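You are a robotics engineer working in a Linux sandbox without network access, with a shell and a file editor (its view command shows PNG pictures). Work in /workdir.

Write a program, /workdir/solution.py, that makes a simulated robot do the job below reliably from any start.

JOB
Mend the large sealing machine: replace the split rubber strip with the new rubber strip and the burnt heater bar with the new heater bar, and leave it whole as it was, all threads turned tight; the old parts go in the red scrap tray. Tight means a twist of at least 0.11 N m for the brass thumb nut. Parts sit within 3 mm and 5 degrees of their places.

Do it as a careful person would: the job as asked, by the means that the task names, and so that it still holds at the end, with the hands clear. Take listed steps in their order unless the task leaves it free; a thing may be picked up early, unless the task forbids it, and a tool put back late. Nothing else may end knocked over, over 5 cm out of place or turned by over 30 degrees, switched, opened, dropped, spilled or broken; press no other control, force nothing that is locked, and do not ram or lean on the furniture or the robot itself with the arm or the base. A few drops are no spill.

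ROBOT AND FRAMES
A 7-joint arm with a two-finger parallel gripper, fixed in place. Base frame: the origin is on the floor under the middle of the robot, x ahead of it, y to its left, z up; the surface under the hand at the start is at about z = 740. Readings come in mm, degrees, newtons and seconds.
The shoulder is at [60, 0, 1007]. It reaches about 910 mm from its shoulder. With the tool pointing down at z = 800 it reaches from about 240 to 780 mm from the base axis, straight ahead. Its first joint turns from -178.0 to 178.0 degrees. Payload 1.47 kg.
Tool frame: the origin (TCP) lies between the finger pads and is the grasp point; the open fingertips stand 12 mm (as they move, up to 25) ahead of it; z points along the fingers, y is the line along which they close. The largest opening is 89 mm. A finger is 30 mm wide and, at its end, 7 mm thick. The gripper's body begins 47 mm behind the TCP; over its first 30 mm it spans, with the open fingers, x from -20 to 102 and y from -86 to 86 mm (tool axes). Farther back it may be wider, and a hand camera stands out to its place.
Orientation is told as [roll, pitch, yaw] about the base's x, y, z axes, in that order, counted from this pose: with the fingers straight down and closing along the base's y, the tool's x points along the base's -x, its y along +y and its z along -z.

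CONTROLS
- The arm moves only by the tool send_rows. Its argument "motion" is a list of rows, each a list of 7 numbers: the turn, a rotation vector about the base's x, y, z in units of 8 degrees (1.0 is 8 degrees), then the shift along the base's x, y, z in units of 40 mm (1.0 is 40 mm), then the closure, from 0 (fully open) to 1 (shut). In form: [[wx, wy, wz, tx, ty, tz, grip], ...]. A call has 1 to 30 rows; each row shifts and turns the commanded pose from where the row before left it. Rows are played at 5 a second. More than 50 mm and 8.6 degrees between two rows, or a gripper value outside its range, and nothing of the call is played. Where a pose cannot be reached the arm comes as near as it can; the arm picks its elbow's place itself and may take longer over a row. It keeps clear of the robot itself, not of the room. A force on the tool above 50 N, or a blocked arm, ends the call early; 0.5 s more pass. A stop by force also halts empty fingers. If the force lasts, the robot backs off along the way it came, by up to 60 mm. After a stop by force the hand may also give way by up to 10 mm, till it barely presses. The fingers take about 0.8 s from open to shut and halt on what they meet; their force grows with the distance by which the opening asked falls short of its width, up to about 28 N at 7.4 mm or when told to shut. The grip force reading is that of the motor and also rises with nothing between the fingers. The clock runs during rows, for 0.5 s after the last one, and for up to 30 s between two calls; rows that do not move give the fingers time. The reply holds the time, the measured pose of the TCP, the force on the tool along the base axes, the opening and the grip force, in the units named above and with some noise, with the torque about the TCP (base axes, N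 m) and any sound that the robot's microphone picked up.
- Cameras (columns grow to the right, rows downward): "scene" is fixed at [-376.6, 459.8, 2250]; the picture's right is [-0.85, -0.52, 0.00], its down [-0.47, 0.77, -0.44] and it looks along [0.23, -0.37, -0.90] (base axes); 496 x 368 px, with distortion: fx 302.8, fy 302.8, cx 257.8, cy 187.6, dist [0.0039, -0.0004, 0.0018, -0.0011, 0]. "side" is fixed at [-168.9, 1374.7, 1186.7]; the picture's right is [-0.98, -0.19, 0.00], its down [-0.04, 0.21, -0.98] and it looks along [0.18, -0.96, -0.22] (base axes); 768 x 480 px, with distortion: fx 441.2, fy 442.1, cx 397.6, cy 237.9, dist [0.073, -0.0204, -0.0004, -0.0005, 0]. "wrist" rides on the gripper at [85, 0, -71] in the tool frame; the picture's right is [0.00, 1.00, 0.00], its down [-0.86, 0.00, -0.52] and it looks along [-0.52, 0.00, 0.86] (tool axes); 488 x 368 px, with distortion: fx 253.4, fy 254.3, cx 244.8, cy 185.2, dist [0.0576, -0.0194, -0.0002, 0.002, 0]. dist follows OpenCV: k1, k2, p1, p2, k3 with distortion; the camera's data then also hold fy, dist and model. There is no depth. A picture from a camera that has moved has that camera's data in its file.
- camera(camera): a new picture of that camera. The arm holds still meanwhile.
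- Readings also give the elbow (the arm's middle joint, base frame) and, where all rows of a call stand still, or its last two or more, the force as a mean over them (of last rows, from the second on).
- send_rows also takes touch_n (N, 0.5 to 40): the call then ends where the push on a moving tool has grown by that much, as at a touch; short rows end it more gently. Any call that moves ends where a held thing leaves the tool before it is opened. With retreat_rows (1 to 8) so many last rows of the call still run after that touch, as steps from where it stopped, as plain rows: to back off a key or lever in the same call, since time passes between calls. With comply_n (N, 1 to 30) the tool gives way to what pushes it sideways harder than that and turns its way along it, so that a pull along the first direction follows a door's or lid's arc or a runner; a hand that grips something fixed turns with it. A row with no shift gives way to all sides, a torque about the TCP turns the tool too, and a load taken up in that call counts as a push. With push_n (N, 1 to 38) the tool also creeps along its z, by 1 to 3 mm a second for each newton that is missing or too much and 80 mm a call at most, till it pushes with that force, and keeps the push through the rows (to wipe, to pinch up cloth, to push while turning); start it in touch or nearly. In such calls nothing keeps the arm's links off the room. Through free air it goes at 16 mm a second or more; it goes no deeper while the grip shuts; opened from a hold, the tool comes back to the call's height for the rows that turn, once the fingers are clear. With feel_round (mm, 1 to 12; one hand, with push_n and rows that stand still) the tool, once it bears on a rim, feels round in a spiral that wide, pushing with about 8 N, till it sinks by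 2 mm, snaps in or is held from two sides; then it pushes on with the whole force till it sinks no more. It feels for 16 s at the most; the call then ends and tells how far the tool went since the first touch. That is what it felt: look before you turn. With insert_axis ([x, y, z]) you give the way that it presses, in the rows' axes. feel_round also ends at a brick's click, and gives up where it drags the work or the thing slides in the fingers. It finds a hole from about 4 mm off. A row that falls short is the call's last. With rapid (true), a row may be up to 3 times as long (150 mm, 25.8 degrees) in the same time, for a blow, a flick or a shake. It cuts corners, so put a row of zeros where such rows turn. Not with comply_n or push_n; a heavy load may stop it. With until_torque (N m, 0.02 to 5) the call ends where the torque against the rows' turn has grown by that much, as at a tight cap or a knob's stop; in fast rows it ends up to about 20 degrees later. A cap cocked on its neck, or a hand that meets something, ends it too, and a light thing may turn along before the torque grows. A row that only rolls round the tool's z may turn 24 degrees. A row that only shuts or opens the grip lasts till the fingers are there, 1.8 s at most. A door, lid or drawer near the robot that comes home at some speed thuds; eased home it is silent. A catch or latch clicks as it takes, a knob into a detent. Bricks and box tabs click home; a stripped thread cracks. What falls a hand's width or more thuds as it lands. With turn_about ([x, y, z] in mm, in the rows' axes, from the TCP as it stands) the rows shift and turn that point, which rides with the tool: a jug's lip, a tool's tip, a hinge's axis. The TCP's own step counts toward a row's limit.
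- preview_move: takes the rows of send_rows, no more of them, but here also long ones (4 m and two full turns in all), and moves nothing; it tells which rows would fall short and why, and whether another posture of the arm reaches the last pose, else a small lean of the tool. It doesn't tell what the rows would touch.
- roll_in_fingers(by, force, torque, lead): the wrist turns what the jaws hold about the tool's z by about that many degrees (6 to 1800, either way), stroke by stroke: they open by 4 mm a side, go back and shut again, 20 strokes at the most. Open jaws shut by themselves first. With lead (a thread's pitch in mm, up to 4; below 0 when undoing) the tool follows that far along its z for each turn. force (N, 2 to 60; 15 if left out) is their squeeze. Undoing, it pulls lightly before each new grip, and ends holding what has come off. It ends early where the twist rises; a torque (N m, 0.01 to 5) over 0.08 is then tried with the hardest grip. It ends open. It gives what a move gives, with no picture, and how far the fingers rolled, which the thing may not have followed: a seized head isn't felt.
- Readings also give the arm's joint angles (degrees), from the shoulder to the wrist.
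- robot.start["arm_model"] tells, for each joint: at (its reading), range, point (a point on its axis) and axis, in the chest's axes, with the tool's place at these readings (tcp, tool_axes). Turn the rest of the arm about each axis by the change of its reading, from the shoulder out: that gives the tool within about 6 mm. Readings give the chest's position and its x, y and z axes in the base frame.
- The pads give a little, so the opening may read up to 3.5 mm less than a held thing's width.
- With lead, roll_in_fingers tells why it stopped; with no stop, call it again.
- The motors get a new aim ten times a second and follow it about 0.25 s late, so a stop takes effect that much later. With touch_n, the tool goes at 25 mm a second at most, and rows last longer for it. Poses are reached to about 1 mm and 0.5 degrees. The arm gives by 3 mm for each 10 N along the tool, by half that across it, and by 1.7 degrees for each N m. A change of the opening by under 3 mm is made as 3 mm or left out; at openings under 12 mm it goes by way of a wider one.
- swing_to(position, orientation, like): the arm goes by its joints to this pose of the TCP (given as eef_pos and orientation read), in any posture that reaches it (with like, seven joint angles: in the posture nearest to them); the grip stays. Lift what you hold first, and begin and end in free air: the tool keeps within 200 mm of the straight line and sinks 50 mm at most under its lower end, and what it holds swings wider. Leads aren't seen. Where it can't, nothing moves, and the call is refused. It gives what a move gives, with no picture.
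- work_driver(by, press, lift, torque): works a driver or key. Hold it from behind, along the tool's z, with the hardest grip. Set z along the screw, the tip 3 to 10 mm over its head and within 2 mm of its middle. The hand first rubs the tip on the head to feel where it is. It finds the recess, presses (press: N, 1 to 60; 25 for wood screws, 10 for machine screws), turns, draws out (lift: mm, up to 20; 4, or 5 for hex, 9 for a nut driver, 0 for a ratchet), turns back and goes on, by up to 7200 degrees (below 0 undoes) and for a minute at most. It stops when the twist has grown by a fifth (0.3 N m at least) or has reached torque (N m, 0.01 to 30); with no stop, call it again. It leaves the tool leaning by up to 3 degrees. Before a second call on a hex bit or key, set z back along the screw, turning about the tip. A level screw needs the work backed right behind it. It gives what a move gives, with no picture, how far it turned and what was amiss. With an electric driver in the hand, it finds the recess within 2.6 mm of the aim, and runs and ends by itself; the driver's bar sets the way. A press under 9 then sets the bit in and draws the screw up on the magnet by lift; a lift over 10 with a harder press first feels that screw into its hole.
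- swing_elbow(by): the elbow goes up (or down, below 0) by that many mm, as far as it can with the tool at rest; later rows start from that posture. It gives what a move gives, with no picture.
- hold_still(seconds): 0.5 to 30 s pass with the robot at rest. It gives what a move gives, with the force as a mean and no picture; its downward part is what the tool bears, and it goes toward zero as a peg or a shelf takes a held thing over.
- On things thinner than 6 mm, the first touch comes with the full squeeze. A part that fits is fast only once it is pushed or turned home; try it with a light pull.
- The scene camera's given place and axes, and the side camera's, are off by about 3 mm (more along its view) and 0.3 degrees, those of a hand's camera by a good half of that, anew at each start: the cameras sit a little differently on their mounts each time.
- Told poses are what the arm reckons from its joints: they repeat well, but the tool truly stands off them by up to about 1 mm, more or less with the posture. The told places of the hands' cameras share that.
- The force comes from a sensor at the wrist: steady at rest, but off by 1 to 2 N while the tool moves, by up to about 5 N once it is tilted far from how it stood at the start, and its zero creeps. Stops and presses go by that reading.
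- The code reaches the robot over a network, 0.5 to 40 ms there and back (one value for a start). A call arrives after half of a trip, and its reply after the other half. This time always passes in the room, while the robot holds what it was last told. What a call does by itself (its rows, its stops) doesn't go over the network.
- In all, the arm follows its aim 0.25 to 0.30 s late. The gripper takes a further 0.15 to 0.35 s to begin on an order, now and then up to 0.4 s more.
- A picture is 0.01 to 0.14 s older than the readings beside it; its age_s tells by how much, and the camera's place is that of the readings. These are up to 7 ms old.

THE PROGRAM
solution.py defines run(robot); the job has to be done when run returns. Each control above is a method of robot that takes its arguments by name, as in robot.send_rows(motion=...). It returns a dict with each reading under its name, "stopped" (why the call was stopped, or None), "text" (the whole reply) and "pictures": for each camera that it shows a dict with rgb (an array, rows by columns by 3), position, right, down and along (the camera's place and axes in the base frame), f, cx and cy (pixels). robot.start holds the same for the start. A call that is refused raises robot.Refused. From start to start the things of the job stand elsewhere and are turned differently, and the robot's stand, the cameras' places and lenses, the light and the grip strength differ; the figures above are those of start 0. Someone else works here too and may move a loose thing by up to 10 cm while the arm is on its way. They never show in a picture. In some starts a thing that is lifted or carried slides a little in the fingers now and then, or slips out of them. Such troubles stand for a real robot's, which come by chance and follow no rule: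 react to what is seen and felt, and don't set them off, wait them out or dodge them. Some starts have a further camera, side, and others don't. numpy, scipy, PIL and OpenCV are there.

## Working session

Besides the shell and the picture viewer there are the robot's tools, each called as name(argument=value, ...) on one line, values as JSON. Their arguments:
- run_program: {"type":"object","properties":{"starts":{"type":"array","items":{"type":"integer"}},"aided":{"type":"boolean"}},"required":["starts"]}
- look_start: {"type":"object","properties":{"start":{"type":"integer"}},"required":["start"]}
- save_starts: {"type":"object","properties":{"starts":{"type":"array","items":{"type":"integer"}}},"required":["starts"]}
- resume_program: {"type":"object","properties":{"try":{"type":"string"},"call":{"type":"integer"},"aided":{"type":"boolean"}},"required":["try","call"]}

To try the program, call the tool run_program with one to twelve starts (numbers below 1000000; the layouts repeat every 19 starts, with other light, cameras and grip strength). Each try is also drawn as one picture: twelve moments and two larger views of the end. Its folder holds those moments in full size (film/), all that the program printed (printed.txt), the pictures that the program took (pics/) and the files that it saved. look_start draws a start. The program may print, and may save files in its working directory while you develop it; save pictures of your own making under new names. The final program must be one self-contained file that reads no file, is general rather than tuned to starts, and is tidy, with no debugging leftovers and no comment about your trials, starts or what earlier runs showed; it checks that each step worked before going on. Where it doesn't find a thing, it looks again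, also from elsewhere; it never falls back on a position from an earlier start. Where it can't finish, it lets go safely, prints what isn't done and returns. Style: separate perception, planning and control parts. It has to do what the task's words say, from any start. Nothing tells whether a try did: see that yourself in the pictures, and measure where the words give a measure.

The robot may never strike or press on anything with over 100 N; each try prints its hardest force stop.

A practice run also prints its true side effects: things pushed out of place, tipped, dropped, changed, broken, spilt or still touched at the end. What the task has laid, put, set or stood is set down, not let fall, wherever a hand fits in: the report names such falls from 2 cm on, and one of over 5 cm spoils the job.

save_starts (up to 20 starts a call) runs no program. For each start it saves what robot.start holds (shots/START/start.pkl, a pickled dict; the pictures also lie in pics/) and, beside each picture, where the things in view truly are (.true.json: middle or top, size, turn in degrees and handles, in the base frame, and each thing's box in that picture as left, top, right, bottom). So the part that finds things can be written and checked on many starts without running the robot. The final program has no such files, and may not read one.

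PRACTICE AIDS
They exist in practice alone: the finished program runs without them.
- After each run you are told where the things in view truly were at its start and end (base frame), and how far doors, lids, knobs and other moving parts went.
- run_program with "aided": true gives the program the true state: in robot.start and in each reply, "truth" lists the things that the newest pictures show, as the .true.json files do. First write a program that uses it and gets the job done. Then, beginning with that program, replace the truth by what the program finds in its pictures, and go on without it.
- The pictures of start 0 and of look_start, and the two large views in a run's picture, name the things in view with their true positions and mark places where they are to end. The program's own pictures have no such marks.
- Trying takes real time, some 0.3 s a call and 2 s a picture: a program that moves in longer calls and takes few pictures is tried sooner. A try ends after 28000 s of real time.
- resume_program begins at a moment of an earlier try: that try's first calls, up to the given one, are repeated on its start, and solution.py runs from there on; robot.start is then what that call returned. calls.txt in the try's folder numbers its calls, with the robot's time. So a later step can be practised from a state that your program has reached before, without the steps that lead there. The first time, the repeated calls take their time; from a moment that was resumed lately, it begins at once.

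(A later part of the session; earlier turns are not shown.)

run_program(starts=[171,172,173,174,175,176,177,178,179,180])

```text
start 171: the program ran to its end; ended at 878 s after 500 calls; force stops 0; side effects: none; picture: runs/055_start171/film.png
truly, at the start (base frame, mm): large vacuum sealer middle [469.0, 267.0, 758.0], turned -89.0 degrees; new heater bar middle [657.0, 240.0, 746.0], turned -92.0 degrees; brass thumb nut middle [440.0, 388.0, 773.0], turned -89.0 degrees; brass thumb nut middle [443.0, 144.0, 773.0], turned -89.0 degrees; foam ring middle [483.0, 267.0, 768.0], turned -89.0 degrees; foam ring middle [559.0, 268.0, 768.0], turned -89.0 degrees; new rubber strip middle [721.0, 182.0, 747.0], turned -84.0 degrees; split rubber strip middle [601.0, 268.0, 767.0], turned -89.0 degrees; burnt heater bar middle [441.0, 266.0, 767.0], turned -89.0 degrees; scrap top [605.0, -4.0, 744.0], turned -88.0 degrees; red scrap tray middle [605.0, -4.0, 751.0], turned -88.0 degrees; large sealer lid middle [573.0, 268.0, 752.0], turned to 180.0 degrees (shut 0.0, open 180.0)
truly, at the end (base frame, mm): large vacuum sealer middle [469.0, 267.0, 758.0], turned -89.0 degrees; new heater bar middle [441.0, 267.0, 767.0], turned -89.0 degrees; brass thumb nut middle [439.0, 388.0, 773.0], turned -80.0 degrees; brass thumb nut middle [442.0, 144.0, 773.0], turned 27.0 degrees; foam ring middle [483.0, 267.0, 768.0], turned -89.0 degrees; foam ring middle [559.0, 268.0, 768.0], turned -89.0 degrees; new rubber strip middle [601.0, 268.0, 767.0], turned -89.0 degrees; split rubber strip middle [604.0, 22.0, 751.0], turned -177.0 degrees; burnt heater bar middle [606.0, -7.0, 750.0], turned -177.0 degrees; scrap top [605.0, -4.0,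 744.0], turned -88.0 degrees; red scrap tray middle [605.0, -4.0, 751.0], turned -88.0 degrees; large sealer lid middle [572.0, 268.0, 752.0], turned to 180.0 degrees (shut 0.0, open 180.0)
truly, parts that move: large sealer lid turns from 0 (shut) to 180 (open) degrees: 180 at the start, 180 to 180 on the way, 180 at the end; white card box right lid wing turns from 90 (shut) to 0 (open) degrees: 0 at the start, 0 to 0 on the way, 0 at the end; white card box lid flap turns from 90 (shut) to 0 (open) degrees: 0 at the start, 0 to 0 on the way, 0 at the end; white card box lid turns from 90 (shut) to 0 (open) degrees: 0 at the start, 0 to 0 on the way, 0 at the end; white card box left lid wing turns from 90 (shut) to 0 (open) degrees: 0 at the start, 0 to 0 on the way, 0 at the end; white card box right back ear turns from 90 (shut) to 0 (open) degrees: 0 at the start, 0 to 0 on the way, 0 at the end
A nut is tight, at 0.16 N m.
A nut is tight, at 0.18 N m.

start 172: the program ran to its end; ended at 1076 s after 599 calls; force stops 0; side effects: none; picture: runs/055_start172/film.png
truly, at the start (base frame, mm): large vacuum sealer middle [512.0, 260.0, 758.0], turned -99.0 degrees; new heater bar middle [708.0, 288.0, 746.0], turned -94.0 degrees; brass thumb nut middle [504.0, 385.0, 773.0], turned -99.0 degrees; brass thumb nut middle [464.0, 144.0, 773.0], turned -99.0 degrees; foam ring middle [526.0, 258.0, 768.0], turned -99.0 degrees; foam ring middle [601.0, 245.0, 768.0], turned -99.0 degrees; new rubber strip middle [758.0, 258.0, 747.0], turned -90.0 degrees; split rubber strip middle [642.0, 238.0, 767.0], turned -99.0 degrees; burnt heater bar middle [484.0, 264.0, 767.0], turned -99.0 degrees; scrap top [606.0, -38.0, 744.0], turned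 -95.0 degrees; red scrap tray middle [606.0, -38.0, 751.0], turned -95.0 degrees; large sealer lid middle [614.0, 243.0, 752.0], turned to 180.0 degrees (shut 0.0, open 180.0)
truly, at the end (base frame, mm): large vacuum sealer middle [512.0, 260.0, 758.0], turned -99.0 degrees; new heater bar middle [485.0, 264.0, 767.0], turned -99.0 degrees; brass thumb nut middle [504.0, 385.0, 773.0], turned 126.0 degrees; brass thumb nut middle [464.0, 144.0, 773.0], turned 35.0 degrees; foam ring middle [526.0, 257.0, 768.0], turned -99.0 degrees; foam ring middle [601.0, 245.0, 768.0], turned -99.0 degrees; new rubber strip middle [642.0, 238.0, 767.0], turned -99.0 degrees; split rubber strip middle [608.0, -13.0, 751.0], turned 176.0 degrees; burnt heater bar middle [607.0, -39.0, 750.0], turned 175.0 degrees; scrap top [606.0, -38.0, 744.0], turned -95.0 degrees; red scrap tray middle [606.0, -38.0, 751.0], turned -95.0 degrees; large sealer lid middle [614.0, 243.0, 752.0], turned to 180.0 degrees (shut 0.0, open 180.0)
truly, parts that move: large sealer lid turns from 0 (shut) to 180 (open) degrees: 180 at the start, 180 to 180 on the way, 180 at the end; white card box lid flap turns from 90 (shut) to 0 (open) degrees: 0 at the start, 0 to 0 on the way, 0 at the end; white card box right lid wing turns from 90 (shut) to 0 (open) degrees: 0 at the start, 0 to 0 on the way, 0 at the end; white card box lid turns from 90 (shut) to 0 (open) degrees: 0 at the start, 0 to 0 on the way, 0 at the end; white card box left lid wing turns from 90 (shut) to 0 (open) degrees: 0 at the start, 0 to 0 on the way, 0 at the end; white card box right back ear turns from 90 (shut) to 0 (open) degrees: 0 at the start, 0 to 0 on the way, 0 at the end
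Trouble: the thumb nut slipped from the fingers.
A nut is tight, at 0.16 N m.
A nut is tight, at 0.18 N m.

start 173: the program ran to its end; ended at 991 s after 570 calls; force stops 0; side effects: none; picture: runs/055_start173/film.png
truly, at the start (base frame, mm): large vacuum sealer middle [333.0, 229.0, 758.0], turned -94.0 degrees; new heater bar middle [593.0, 154.0, 746.0], turned -89.0 degrees; brass thumb nut middle [314.0, 353.0, 773.0], turned -94.0 degrees; brass thumb nut middle [296.0, 109.0, 773.0], turned -94.0 degrees; foam ring middle [347.0, 228.0, 768.0], turned -94.0 degrees; foam ring middle [423.0, 223.0, 768.0], turned -94.0 degrees; new rubber strip middle [534.0, 214.0, 745.0], turned -84.0 degrees; split rubber strip middle [464.0, 220.0, 767.0], turned -94.0 degrees; burnt heater bar middle [305.0, 231.0, 767.0], turned -94.0 degrees; scrap top [443.0, -98.0, 744.0], turned -80.0 degrees; large sealer lid middle [436.0, 222.0, 752.0], turned to 180.0 degrees (shut 0.0, open 180.0); white card box lid flap middle [413.0, 419.0, 741.0], turned to 0.0 degrees (shut 90.0, open 0.0); white card box lid middle [413.0, 500.0, 741.0], turned to 0.0 degrees (shut 90.0, open 0.0); white card box left lid wing middle [504.0, 498.0, 741.0], turned to 0.0 degrees (shut 90.0, open 0.0); green carton middle [583.0, 490.0, 748.0], turned -85.0 degrees; white card box right lid wing middle [322.0, 498.0, 741.0], turned to 0.0 degrees (shut 90.0, open 0.0)
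truly, at the end (base frame, mm): large vacuum sealer middle [332.0, 229.0, 758.0], turned -94.0 degrees; new heater bar middle [304.0, 231.0, 767.0], turned -94.0 degrees; brass thumb nut middle [313.0, 353.0, 773.0], turned 65.0 degrees; brass thumb nut middle [295.0, 110.0, 773.0], turned 41.0 degrees; foam ring middle [346.0, 228.0, 768.0], turned -94.0 degrees; foam ring middle [422.0, 222.0, 768.0], turned -94.0 degrees; new rubber strip middle [463.0, 219.0, 767.0], turned 86.0 degrees; split rubber strip middle [439.0, -72.0, 751.0], turned -170.0 degrees; burnt heater bar middle [443.0, -99.0, 750.0], turned -170.0 degrees; scrap top [443.0, -98.0, 744.0], turned -80.0 degrees; red scrap tray middle [443.0, -98.0, 751.0], turned -80.0 degrees; large sealer lid middle [435.0, 221.0, 752.0], turned to 180.0 degrees (shut 0.0, open 180.0); leaflet middle [749.0, 158.0, 873.0], turned -87.0 degrees
truly, parts that move: large sealer lid turns from 0 (shut) to 180 (open) degrees: 180 at the start, 180 to 180 on the way, 180 at the end; white card box lid flap turns from 90 (shut) to 0 (open) degrees: 0 at the start, 0 to 0 on the way, 0 at the end; white card box lid turns from 90 (shut) to 0 (open) degrees: 0 at the start, 0 to 0 on the way, 0 at the end; white card box left lid wing turns from 90 (shut) to 0 (open) degrees: 0 at the start, 0 to 0 on the way, 0 at the end; white card box right lid wing turns from 90 (shut) to 0 (open) degrees: 0 at the start, 0 to 0 on the way, 0 at the end; white card box right back ear turns from 90 (shut) to 0 (open) degrees: 0 at the start, 0 to 0 on the way, 0 at the end; white card box right side turns from 90 (shut) to 0 (open) degrees: 0 at the start, 0 to 0 on the way, 0 at the end; white card box back wall turns from 90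 (shut) to 0 (open) degrees: -0 at the start, -0 to -0 on the way, -0 at the end
A nut is tight, at 0.20 N m.
A nut is tight, at 0.17 N m.

start 174: the program ran to its end; ended at 949 s after 523 calls; force stops 0; side effects: none; picture: runs/055_start174/film.png
truly, at the start (base frame, mm): large vacuum sealer middle [482.0, 327.0, 758.0], turned -96.0 degrees; new heater bar middle [574.0, 105.0, 746.0], turned 175.0 degrees; brass thumb nut middle [468.0, 452.0, 773.0], turned -96.0 degrees; brass thumb nut middle [441.0, 209.0, 773.0], turned -96.0 degrees; foam ring middle [496.0, 326.0, 768.0], turned -96.0 degrees; foam ring middle [572.0, 317.0, 768.0], turned -96.0 degrees; new rubber strip middle [764.0, 300.0, 745.0], turned -107.0 degrees; split rubber strip middle [613.0, 313.0, 767.0], turned -96.0 degrees; burnt heater bar middle [454.0, 330.0, 767.0], turned -96.0 degrees; scrap top [592.0, 10.0, 744.0], turned -92.0 degrees; large sealer lid middle [585.0, 316.0, 752.0], turned to 180.0 degrees (shut 0.0, open 180.0); white card box right lid wing middle [472.0, 598.0, 741.0], turned to 0.0 degrees (shut 90.0, open 0.0); white card box lid flap middle [563.0, 519.0, 741.0], turned to 0.0 degrees (shut 90.0, open 0.0); white card box lid middle [563.0, 600.0, 741.0], turned to 0.0 degrees (shut 90.0, open 0.0); white card box right back ear middle [463.0, 687.0, 741.0], turned to 0.0 degrees (shut 90.0, open 0.0)
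truly, at the end (base frame, mm): large vacuum sealer middle [481.0, 328.0, 758.0], turned -96.0 degrees; new heater bar middle [454.0, 331.0, 767.0], turned -96.0 degrees; brass thumb nut middle [467.0, 452.0, 773.0], turned 100.0 degrees; brass thumb nut middle [440.0, 209.0, 773.0], turned -10.0 degrees; foam ring middle [495.0, 326.0, 768.0], turned -96.0 degrees; foam ring middle [571.0, 317.0, 768.0], turned -96.0 degrees; new rubber strip middle [613.0, 313.0, 767.0], turned 84.0 degrees; split rubber strip middle [594.0, 35.0, 751.0], turned 179.0 degrees; burnt heater bar middle [592.0, 6.0, 750.0], turned 178.0 degrees; scrap top [592.0, 10.0, 744.0], turned -92.0 degrees; red scrap tray middle [592.0, 10.0, 751.0], turned -92.0 degrees; large sealer lid middle [584.0, 316.0, 752.0], turned to 180.0 degrees (shut 0.0, open 180.0)
truly, parts that move: large sealer lid turns from 0 (shut) to 180 (open) degrees: 180 at the start, 180 to 180 on the way, 180 at the end; white card box right lid wing turns from 90 (shut) to 0 (open) degrees: 0 at the start, 0 to 0 on the way, 0 at the end; white card box lid flap turns from 90 (shut) to 0 (open) degrees: 0 at the start, 0 to 0 on the way, 0 at the end; white card box lid turns from 90 (shut) to 0 (open) degrees: 0 at the start, 0 to 0 on the way, 0 at the end; white card box right back ear turns from 90 (shut) to 0 (open) degrees: 0 at the start, 0 to 0 on the way, 0 at the end; white card box left lid wing turns from 90 (shut) to 0 (open) degrees: 0 at the start, 0 to 0 on the way, 0 at the end
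A nut is tight, at 0.18 N m.
A nut is tight, at 0.18 N m.

start 175: the program ran to its end; ended at 937 s after 525 calls; force stops 0; side effects: none; picture: runs/055_start175/film.png
truly, at the start (base frame, mm): large vacuum sealer middle [433.0, 287.0, 758.0], turned -93.0 degrees; new heater bar middle [650.0, 238.0, 746.0], turned -84.0 degrees; brass thumb nut middle [410.0, 410.0, 773.0], turned -93.0 degrees; brass thumb nut middle [399.0, 166.0, 773.0], turned -93.0 degrees; foam ring middle [447.0, 286.0, 768.0], turned -93.0 degrees; foam ring middle [523.0, 283.0, 768.0], turned -93.0 degrees; new rubber strip middle [696.0, 205.0, 747.0], turned -88.0 degrees; split rubber strip middle [564.0, 281.0, 767.0], turned -93.0 degrees; burnt heater bar middle [405.0, 288.0, 767.0], turned -93.0 degrees; scrap top [536.0, -91.0, 744.0], turned -80.0 degrees; red scrap tray middle [536.0, -91.0, 751.0], turned -80.0 degrees; leaflet middle [827.0, 91.0, 873.0], turned -91.0 degrees; large sealer lid middle [536.0, 282.0, 752.0], turned to 180.0 degrees (shut 0.0, open 180.0)
truly, at the end (base frame, mm): large vacuum sealer middle [432.0, 287.0, 758.0], turned -93.0 degrees; new heater bar middle [404.0, 288.0, 767.0], turned -93.0 degrees; brass thumb nut middle [410.0, 410.0, 773.0], turned 124.0 degrees; brass thumb nut middle [398.0, 166.0, 773.0], turned 42.0 degrees; foam ring middle [446.0, 286.0, 768.0], turned -93.0 degrees; foam ring middle [522.0, 283.0, 768.0], turned -93.0 degrees; new rubber strip middle [564.0, 281.0, 767.0], turned -93.0 degrees; split rubber strip middle [533.0, -66.0, 751.0], turned -169.0 degrees; burnt heater bar middle [537.0, -93.0, 750.0], turned -170.0 degrees; scrap top [537.0, -90.0, 744.0], turned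 -80.0 degrees; red scrap tray middle [537.0, -90.0, 751.0], turned -80.0 degrees; leaflet middle [827.0, 91.0, 873.0], turned -91.0 degrees
truly, parts that move: large sealer lid turns from 0 (shut) to 180 (open) degrees: 180 at the start, 180 to 180 on the way, 180 at the end; white card box right lid wing turns from 90 (shut) to 0 (open) degrees: 0 at the start, 0 to 0 on the way, 0 at the end; white card box right back ear turns from 90 (shut) to 0 (open) degrees: 0 at the start, 0 to 0 on the way, 0 at the end; white card box lid flap turns from 90 (shut) to 0 (open) degrees: 0 at the start, 0 to 0 on the way, 0 at the end; white card box lid turns from 90 (shut) to 0 (open) degrees: 0 at the start, 0 to 0 on the way, 0 at the end; white card box left lid wing turns from 90 (shut) to 0 (open) degrees: 0 at the start, 0 to 0 on the way, 0 at the end; white card box left back ear turns from 90 (shut) to 0 (open) degrees: 0 at the start, 0 to 0 on the way, 0 at the end
A nut is tight, at 0.16 N m.
A nut is tight, at 0.17 N m.

start 176: the program ran to its end; ended at 874 s after 486 calls; force stops 0; side effects: none; picture: runs/055_start176/film.png
truly, at the start (base frame, mm): large vacuum sealer middle [452.0, 310.0, 758.0], turned -101.0 degrees; new heater bar middle [648.0, 287.0, 746.0], turned -93.0 degrees; brass thumb nut middle [448.0, 435.0, 773.0], turned -101.0 degrees; brass thumb nut middle [401.0, 195.0, 773.0], turned -101.0 degrees; foam ring middle [466.0, 307.0, 768.0], turned -101.0 degrees; foam ring middle [540.0, 292.0, 768.0], turned -101.0 degrees; new rubber strip middle [693.0, 305.0, 747.0], turned -88.0 degrees; split rubber strip middle [581.0, 284.0, 767.0], turned -101.0 degrees; burnt heater bar middle [424.0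, 315.0, 767.0], turned -101.0 degrees; scrap top [547.0, -11.0, 744.0], turned -95.0 degrees; red scrap tray middle [547.0, -11.0, 751.0], turned -95.0 degrees
truly, at the end (base frame, mm): large vacuum sealer middle [451.0, 309.0, 758.0], turned -101.0 degrees; new heater bar middle [423.0, 315.0, 767.0], turned -101.0 degrees; brass thumb nut middle [446.0, 434.0, 773.0], turned 51.0 degrees; brass thumb nut middle [400.0, 195.0, 773.0], turned -59.0 degrees; foam ring middle [464.0, 306.0, 768.0], turned -101.0 degrees; foam ring middle [539.0, 292.0, 768.0], turned -101.0 degrees; new rubber strip middle [580.0, 284.0, 767.0], turned -101.0 degrees; split rubber strip middle [550.0, 16.0, 751.0], turned 174.0 degrees; burnt heater bar middle [547.0, -14.0, 750.0], turned 175.0 degrees; scrap top [547.0, -11.0, 744.0], turned -95.0 degrees; red scrap tray middle [547.0, -11.0, 751.0], turned -95.0 degrees; large sealer lid middle [552.0, 289.0, 752.0], turned to 180.0 degrees (shut 0.0, open 180.0)
truly, parts that move: white card box right lid wing turns from 90 (shut) to 0 (open) degrees: 0 at the start, 0 to 0 on the way, 0 at the end; large sealer lid turns from 0 (shut) to 180 (open) degrees: 180 at the start, 180 to 180 on the way, 180 at the end; white card box lid flap turns from 90 (shut) to 0 (open) degrees: 0 at the start, 0 to 0 on the way, 0 at the end; white card box lid turns from 90 (shut) to 0 (open) degrees: 0 at the start, 0 to 0 on the way, 0 at the end; white card box left lid wing turns from 90 (shut) to 0 (open) degrees: 0 at the start, 0 to 0 on the way, 0 at the end; white card box right back ear turns from 90 (shut) to 0 (open) degrees: 0 at the start, 0 to 0 on the way, 0 at the end
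A nut is tight, at 0.18 N m.
A nut is tight, at 0.20 N m.

start 177: the program ran to its end; ended at 890 s after 519 calls; force stops 0; side effects: none; picture: runs/055_start177/film.png
truly, at the start (base frame, mm): large vacuum sealer middle [423.0, 254.0, 758.0], turned -98.0 degrees; new heater bar middle [606.0, 170.0, 746.0], turned -89.0 degrees; brass thumb nut middle [412.0, 379.0, 773.0], turned -98.0 degrees; brass thumb nut middle [378.0, 137.0, 773.0], turned -98.0 degrees; foam ring middle [437.0, 252.0, 768.0], turned -98.0 degrees; foam ring middle [512.0, 241.0, 768.0], turned -98.0 degrees; new rubber strip middle [666.0, 177.0, 747.0], turned -94.0 degrees; split rubber strip middle [554.0, 235.0, 767.0], turned -98.0 degrees; burnt heater bar middle [395.0, 258.0, 767.0], turned -98.0 degrees; scrap top [514.0, -85.0, 744.0], turned -100.0 degrees; large sealer lid middle [525.0, 239.0, 752.0], turned to 180.0 degrees (shut 0.0, open 180.0); white card box lid flap middle [463.0, 469.0, 741.0], turned to 0.0 degrees (shut 90.0, open 0.0); white card box right lid wing middle [372.0, 548.0, 741.0], turned to 0.0 degrees (shut 90.0, open 0.0); white card box lid middle [463.0, 550.0, 741.0], turned to 0.0 degrees (shut 90.0, open 0.0); white card box left lid wing middle [554.0, 548.0, 741.0], turned to 0.0 degrees (shut 90.0, open 0.0)
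truly, at the end (base frame, mm): large vacuum sealer middle [423.0, 254.0, 758.0], turned -98.0 degrees; new heater bar middle [395.0, 258.0, 767.0], turned -98.0 degrees; brass thumb nut middle [412.0, 378.0, 773.0], turned 92.0 degrees; brass thumb nut middle [378.0, 137.0, 773.0], turned 17.0 degrees; foam ring middle [437.0, 252.0, 768.0], turned -98.0 degrees; foam ring middle [512.0, 241.0, 768.0], turned -98.0 degrees; new rubber strip middle [554.0, 235.0, 767.0], turned -98.0 degrees; split rubber strip middle [520.0, -58.0, 751.0], turned 169.0 degrees; burnt heater bar middle [514.0, -86.0, 750.0], turned 169.0 degrees; scrap top [514.0, -84.0, 744.0], turned -100.0 degrees; red scrap tray middle [514.0, -84.0, 751.0], turned -100.0 degrees; large sealer lid middle [525.0, 239.0, 752.0], turned to 180.0 degrees (shut 0.0, open 180.0)
truly, parts that move: large sealer lid turns from 0 (shut) to 180 (open) degrees: 180 at the start, 180 to 180 on the way, 180 at the end; white card box lid flap turns from 90 (shut) to 0 (open) degrees: 0 at the start, 0 to 0 on the way, 0 at the end; white card box right lid wing turns from 90 (shut) to 0 (open) degrees: 0 at the start, 0 to 0 on the way, 0 at the end; white card box lid turns from 90 (shut) to 0 (open) degrees: 0 at the start, 0 to 0 on the way, 0 at the end; white card box left lid wing turns from 90 (shut) to 0 (open) degrees: 0 at the start, 0 to 0 on the way, 0 at the end; white card box right back ear turns from 90 (shut) to 0 (open) degrees: 0 at the start, 0 to 0 on the way, 0 at the end; white card box back wall turns from 90 (shut) to 0 (open) degrees: -0 at the start, -0 to -0 on the way, -0 at the end
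A nut is tight, at 0.22 N m.
A nut is tight, at 0.16 N m.

start 178: the program ran to its end; ended at 933 s after 528 calls; force stops 0; side effects: none; picture: runs/055_start178/film.png
truly, at the start (base frame, mm): large vacuum sealer middle [478.0, 267.0, 758.0], turned -96.0 degrees; new heater bar middle [689.0, 298.0, 746.0], turned -102.0 degrees; brass thumb nut middle [461.0, 391.0, 773.0], turned -96.0 degrees; brass thumb nut middle [438.0, 148.0, 773.0], turned -96.0 degrees; foam ring middle [491.0, 265.0, 768.0], turned -96.0 degrees; foam ring middle [567.0, 258.0, 768.0], turned -96.0 degrees; new rubber strip middle [750.0, 258.0, 747.0], turned -91.0 degrees; split rubber strip middle [609.0, 254.0, 767.0], turned -96.0 degrees; burnt heater bar middle [450.0, 269.0, 767.0], turned -96.0 degrees; scrap top [603.0, -30.0, 744.0], turned -93.0 degrees; red scrap tray middle [603.0, -30.0, 751.0], turned -93.0 degrees; large sealer lid middle [581.0, 257.0, 752.0], turned to 180.0 degrees (shut 0.0, open 180.0)
truly, at the end (base frame, mm): large vacuum sealer middle [477.0, 266.0, 758.0], turned -95.0 degrees; new heater bar middle [449.0, 269.0, 767.0], turned -96.0 degrees; brass thumb nut middle [460.0, 391.0, 773.0], turned 58.0 degrees; brass thumb nut middle [437.0, 148.0, 773.0], turned -50.0 degrees; foam ring middle [491.0, 265.0, 768.0], turned -95.0 degrees; foam ring middle [566.0, 258.0, 768.0], turned -95.0 degrees; new rubber strip middle [608.0, 254.0, 767.0], turned -95.0 degrees; split rubber strip middle [606.0, -4.0, 751.0], turned 177.0 degrees; burnt heater bar middle [605.0, -33.0, 750.0], turned 177.0 degrees; scrap top [603.0, -30.0, 744.0], turned -93.0 degrees; red scrap tray middle [603.0, -30.0, 751.0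], turned -93.0 degrees; large sealer lid middle [580.0, 257.0, 752.0], turned to 180.0 degrees (shut 0.0, open 180.0)
truly, parts that move: large sealer lid turns from 0 (shut) to 180 (open) degrees: 180 at the start, 180 to 180 on the way, 180 at the end; white card box lid flap turns from 90 (shut) to 0 (open) degrees: 0 at the start, 0 to 0 on the way, 0 at the end; white card box right lid wing turns from 90 (shut) to 0 (open) degrees: 0 at the start, 0 to 0 on the way, 0 at the end; white card box lid turns from 90 (shut) to 0 (open) degrees: 0 at the start, 0 to 0 on the way, 0 at the end; white card box left lid wing turns from 90 (shut) to 0 (open) degrees: 0 at the start, 0 to 0 on the way, 0 at the end; white card box right back ear turns from 90 (shut) to 0 (open) degrees: 0 at the start, 0 to 0 on the way, 0 at the end
A nut is tight, at 0.16 N m.
A nut is tight, at 0.18 N m.

start 179: the program ran to its end; ended at 1103 s after 632 calls; force stops 0; side effects: none; picture: runs/055_start179/film.png
truly, at the start (base frame, mm): large vacuum sealer middle [462.0, 368.0, 759.0], turned -90.0 degrees; new heater bar middle [515.0, 88.0, 746.0], turned 8.0 degrees; brass thumb nut middle [434.0, 489.0, 776.0], turned -90.0 degrees; brass thumb nut middle [434.0, 245.0, 774.0], turned -90.0 degrees; foam ring middle [476.0, 368.0, 769.0], turned -90.0 degrees; foam ring middle [552.0, 368.0, 769.0], turned -90.0 degrees; new rubber strip middle [699.0, 285.0, 747.0], turned -92.0 degrees; split rubber strip middle [594.0, 368.0, 768.0], turned -90.0 degrees; burnt heater bar middle [434.0, 368.0, 769.0], turned -90.0 degrees; scrap top [548.0, -24.0, 744.0], turned -90.0 degrees; red scrap tray middle [548.0, -24.0, 751.0], turned -90.0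 degrees; leaflet middle [860.0, 163.0, 873.0], turned -102.0 degrees
truly, at the end (base frame, mm): large vacuum sealer middle [464.0, 367.0, 759.0], turned -91.0 degrees; new heater bar middle [436.0, 367.0, 769.0], turned 89.0 degrees; brass thumb nut middle [437.0, 489.0, 776.0], turned 124.0 degrees; brass thumb nut middle [435.0, 245.0, 774.0], turned 6.0 degrees; foam ring middle [478.0, 366.0, 769.0], turned -91.0 degrees; foam ring middle [554.0, 366.0, 769.0], turned -91.0 degrees; new rubber strip middle [596.0, 365.0, 768.0], turned -91.0 degrees; split rubber strip middle [548.0, 1.0, 751.0], turned -180.0 degrees; burnt heater bar middle [548.0, -27.0, 750.0], turned -180.0 degrees; scrap top [548.0, -24.0, 744.0], turned -90.0 degrees; red scrap tray middle [548.0, -24.0, 751.0], turned -90.0 degrees
truly, parts that move: white card box right lid wing turns from 90 (shut) to 0 (open) degrees: -0 at the start, -0 to -0 on the way, -0 at the end; large sealer lid turns from 0 (shut) to 180 (open) degrees: 180 at the start, 179.9 to 180 on the way, 180 at the end; white card box lid flap turns from 90 (shut) to 0 (open) degrees: -0.2 at the start, -0.3 to -0.1 on the way, -0.2 at the end; white card box lid turns from 90 (shut) to 0 (open) degrees: 0 at the start, 0 to 0 on the way, -0 at the end; white card box left lid wing turns from 90 (shut) to 0 (open) degrees: 0 at the start, 0 to 0 on the way, 0 at the end; white card box right back ear turns from 90 (shut) to 0 (open) degrees: -0 at the start, -0 to -0 on the way, -0 at the end; white card box back wall turns from 90 (shut) to 0 (open) degrees: -0 at the start, -0 to -0 on the way, -0 at the end
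Trouble: the nut did not go over its stud.
A nut is tight, at 0.18 N m.
Trouble: the machine was not where it had been.
A nut is tight, at 0.16 N m.

start 180: the program ran to its end; ended at 1206 s after 661 calls; force stops 0; side effects: none; picture: runs/055_start180/film.png
truly, at the start (base frame, mm): large vacuum sealer middle [532.0, 161.0, 758.0], turned -93.0 degrees; new heater bar middle [714.0, 176.0, 746.0], turned -90.0 degrees; brass thumb nut middle [510.0, 284.0, 773.0], turned -93.0 degrees; brass thumb nut middle [498.0, 40.0, 773.0], turned -93.0 degrees; foam ring middle [545.0, 160.0, 768.0], turned -93.0 degrees; foam ring middle [621.0, 156.0, 768.0], turned -93.0 degrees; new rubber strip middle [766.0, 184.0, 747.0], turned -96.0 degrees; split rubber strip middle [663.0, 154.0, 767.0], turned -93.0 degrees; burnt heater bar middle [504.0, 162.0, 767.0], turned -93.0 degrees; scrap top [586.0, -140.0, 744.0], turned -79.0 degrees; white card box right lid wing middle [472.0, 498.0, 741.0], turned to 0.0 degrees (shut 90.0, open 0.0); white card box lid flap middle [563.0, 419.0, 741.0], turned to 0.0 degrees (shut 90.0, open 0.0)
truly, at the end (base frame, mm): large vacuum sealer middle [530.0, 160.0, 758.0], turned -93.0 degrees; new heater bar middle [502.0, 162.0, 767.0], turned -93.0 degrees; brass thumb nut middle [508.0, 283.0, 773.0], turned 173.0 degrees; brass thumb nut middle [497.0, 40.0, 773.0], turned -64.0 degrees; foam ring middle [544.0, 160.0, 768.0], turned -93.0 degrees; foam ring middle [620.0, 156.0, 768.0], turned -93.0 degrees; new rubber strip middle [662.0, 154.0, 767.0], turned -93.0 degrees; split rubber strip middle [581.0, -116.0, 751.0], turned -169.0 degrees; burnt heater bar middle [586.0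, -144.0, 750.0], turned -169.0 degrees; scrap top [586.0, -140.0, 744.0], turned -79.0 degrees; red scrap tray middle [586.0, -140.0, 751.0], turned -79.0 degrees; large sealer lid middle [634.0, 156.0, 752.0], turned to 180.0 degrees (shut 0.0, open 180.0)
truly, parts that move: white card box right lid wing turns from 90 (shut) to 0 (open) degrees: 0 at the start, 0 to 0 on the way, 0 at the end; white card box lid flap turns from 90 (shut) to 0 (open) degrees: 0 at the start, 0 to 0 on the way, 0 at the end; white card box lid turns from 90 (shut) to 0 (open) degrees: 0 at the start, 0 to 0 on the way, 0 at the end; white card box right back ear turns from 90 (shut) to 0 (open) degrees: 0 at the start, 0 to 0 on the way, 0 at the end; large sealer lid turns from 0 (shut) to 180 (open) degrees: 180 at the start, 180 to 180 on the way, 180 at the end; white card box left lid wing turns from 90 (shut) to 0 (open) degrees: 0 at the start, 0 to 0 on the way, 0 at the end
Trouble: the thumb nut slipped from the fingers.
A nut is tight, at 0.16 N m.
A nut is tight, at 0.17 N m.
```

View /workdir/runs/055_start179/film.png

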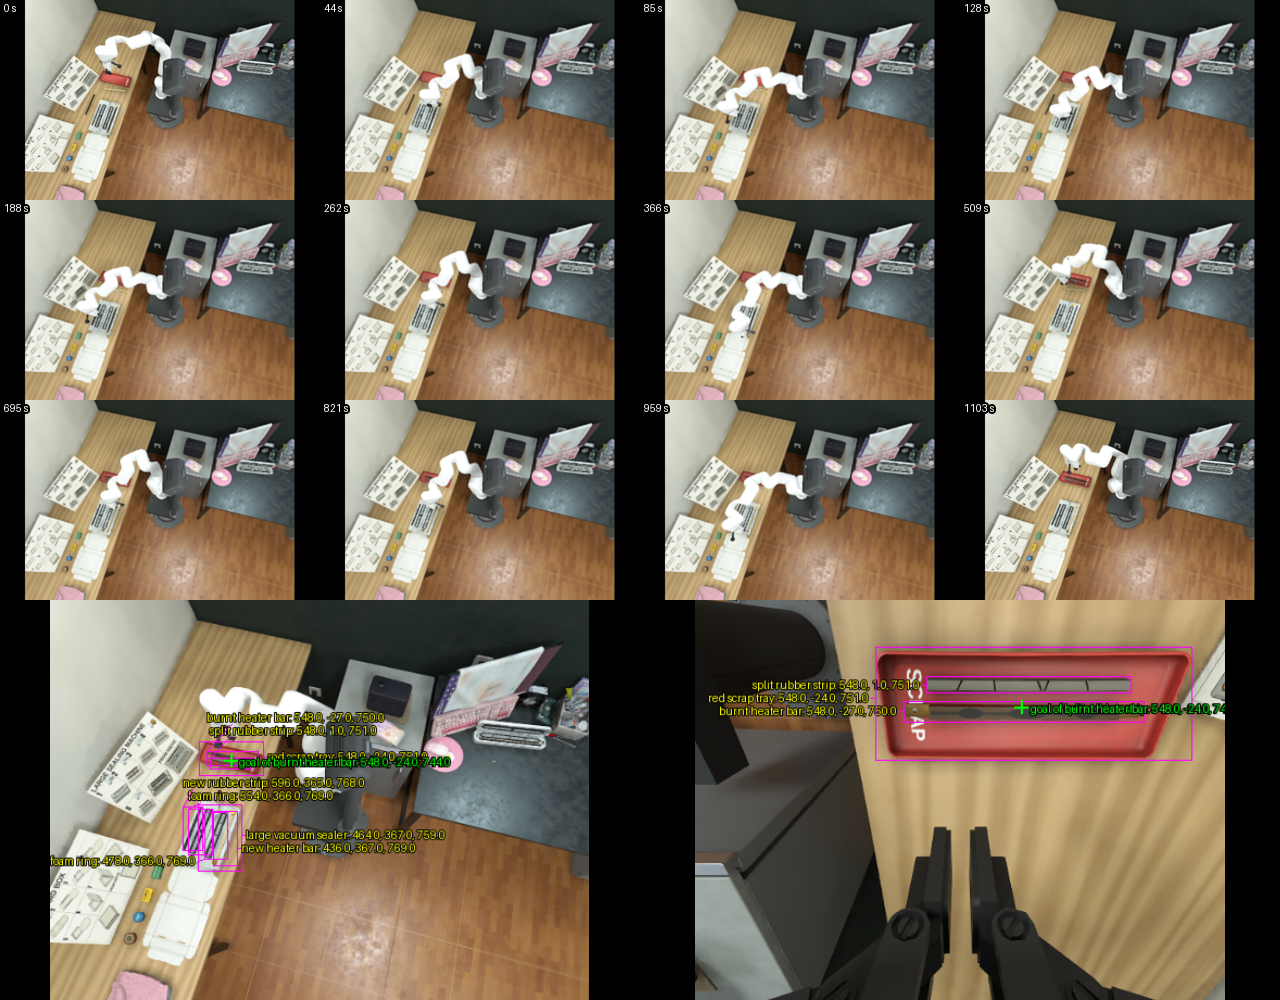

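View /workdir/runs/055_start180/film.png

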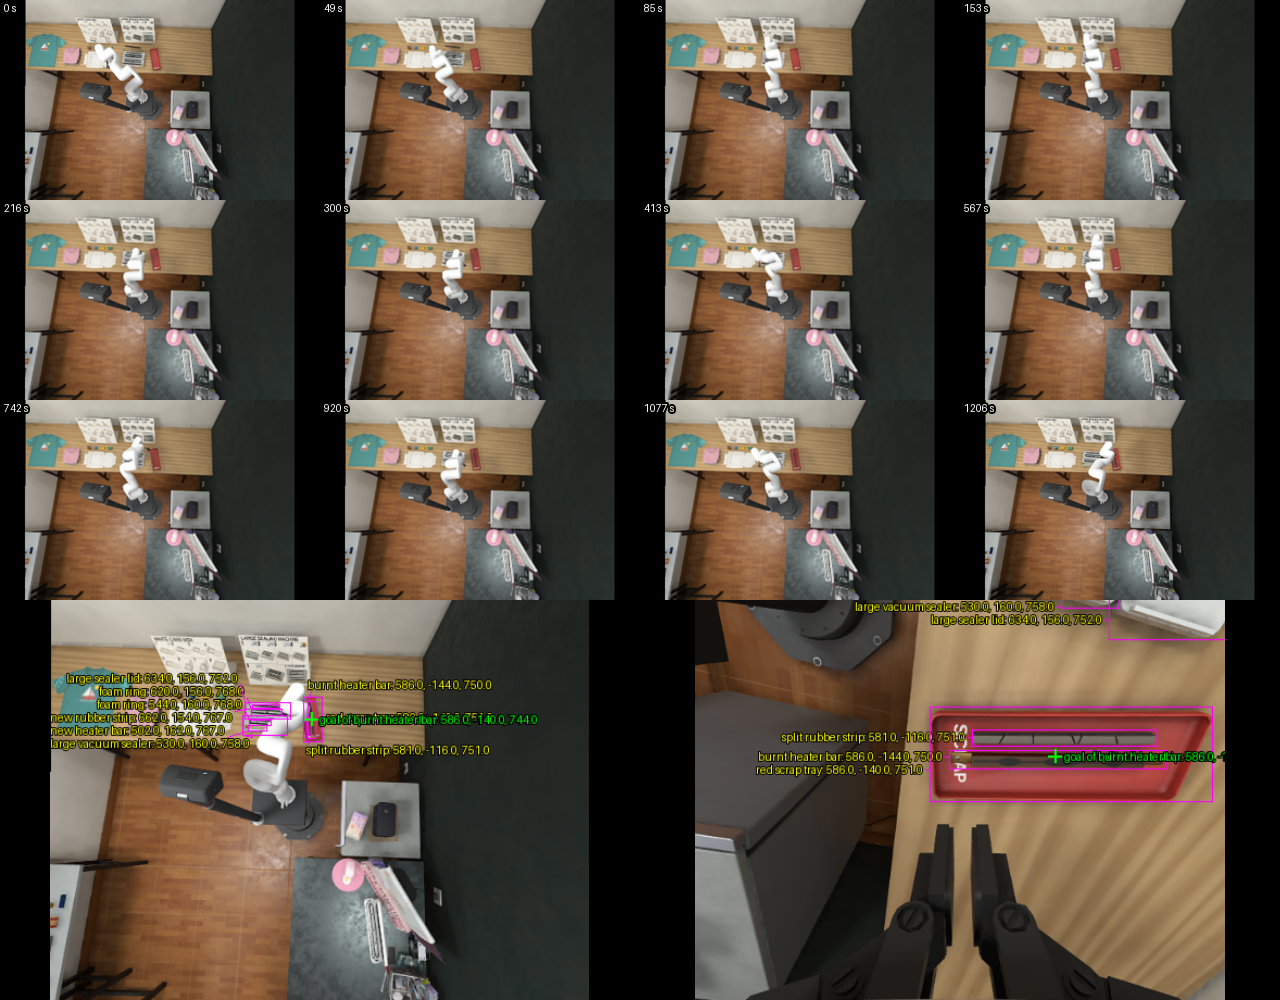

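```bash
cd /workdir; cp solution.py dev/solution_055.py; md5sum dev/solution_055.py
```

```text
2213e98ba08977a42b7ec61de66a84fa  dev/solution_055.py
```

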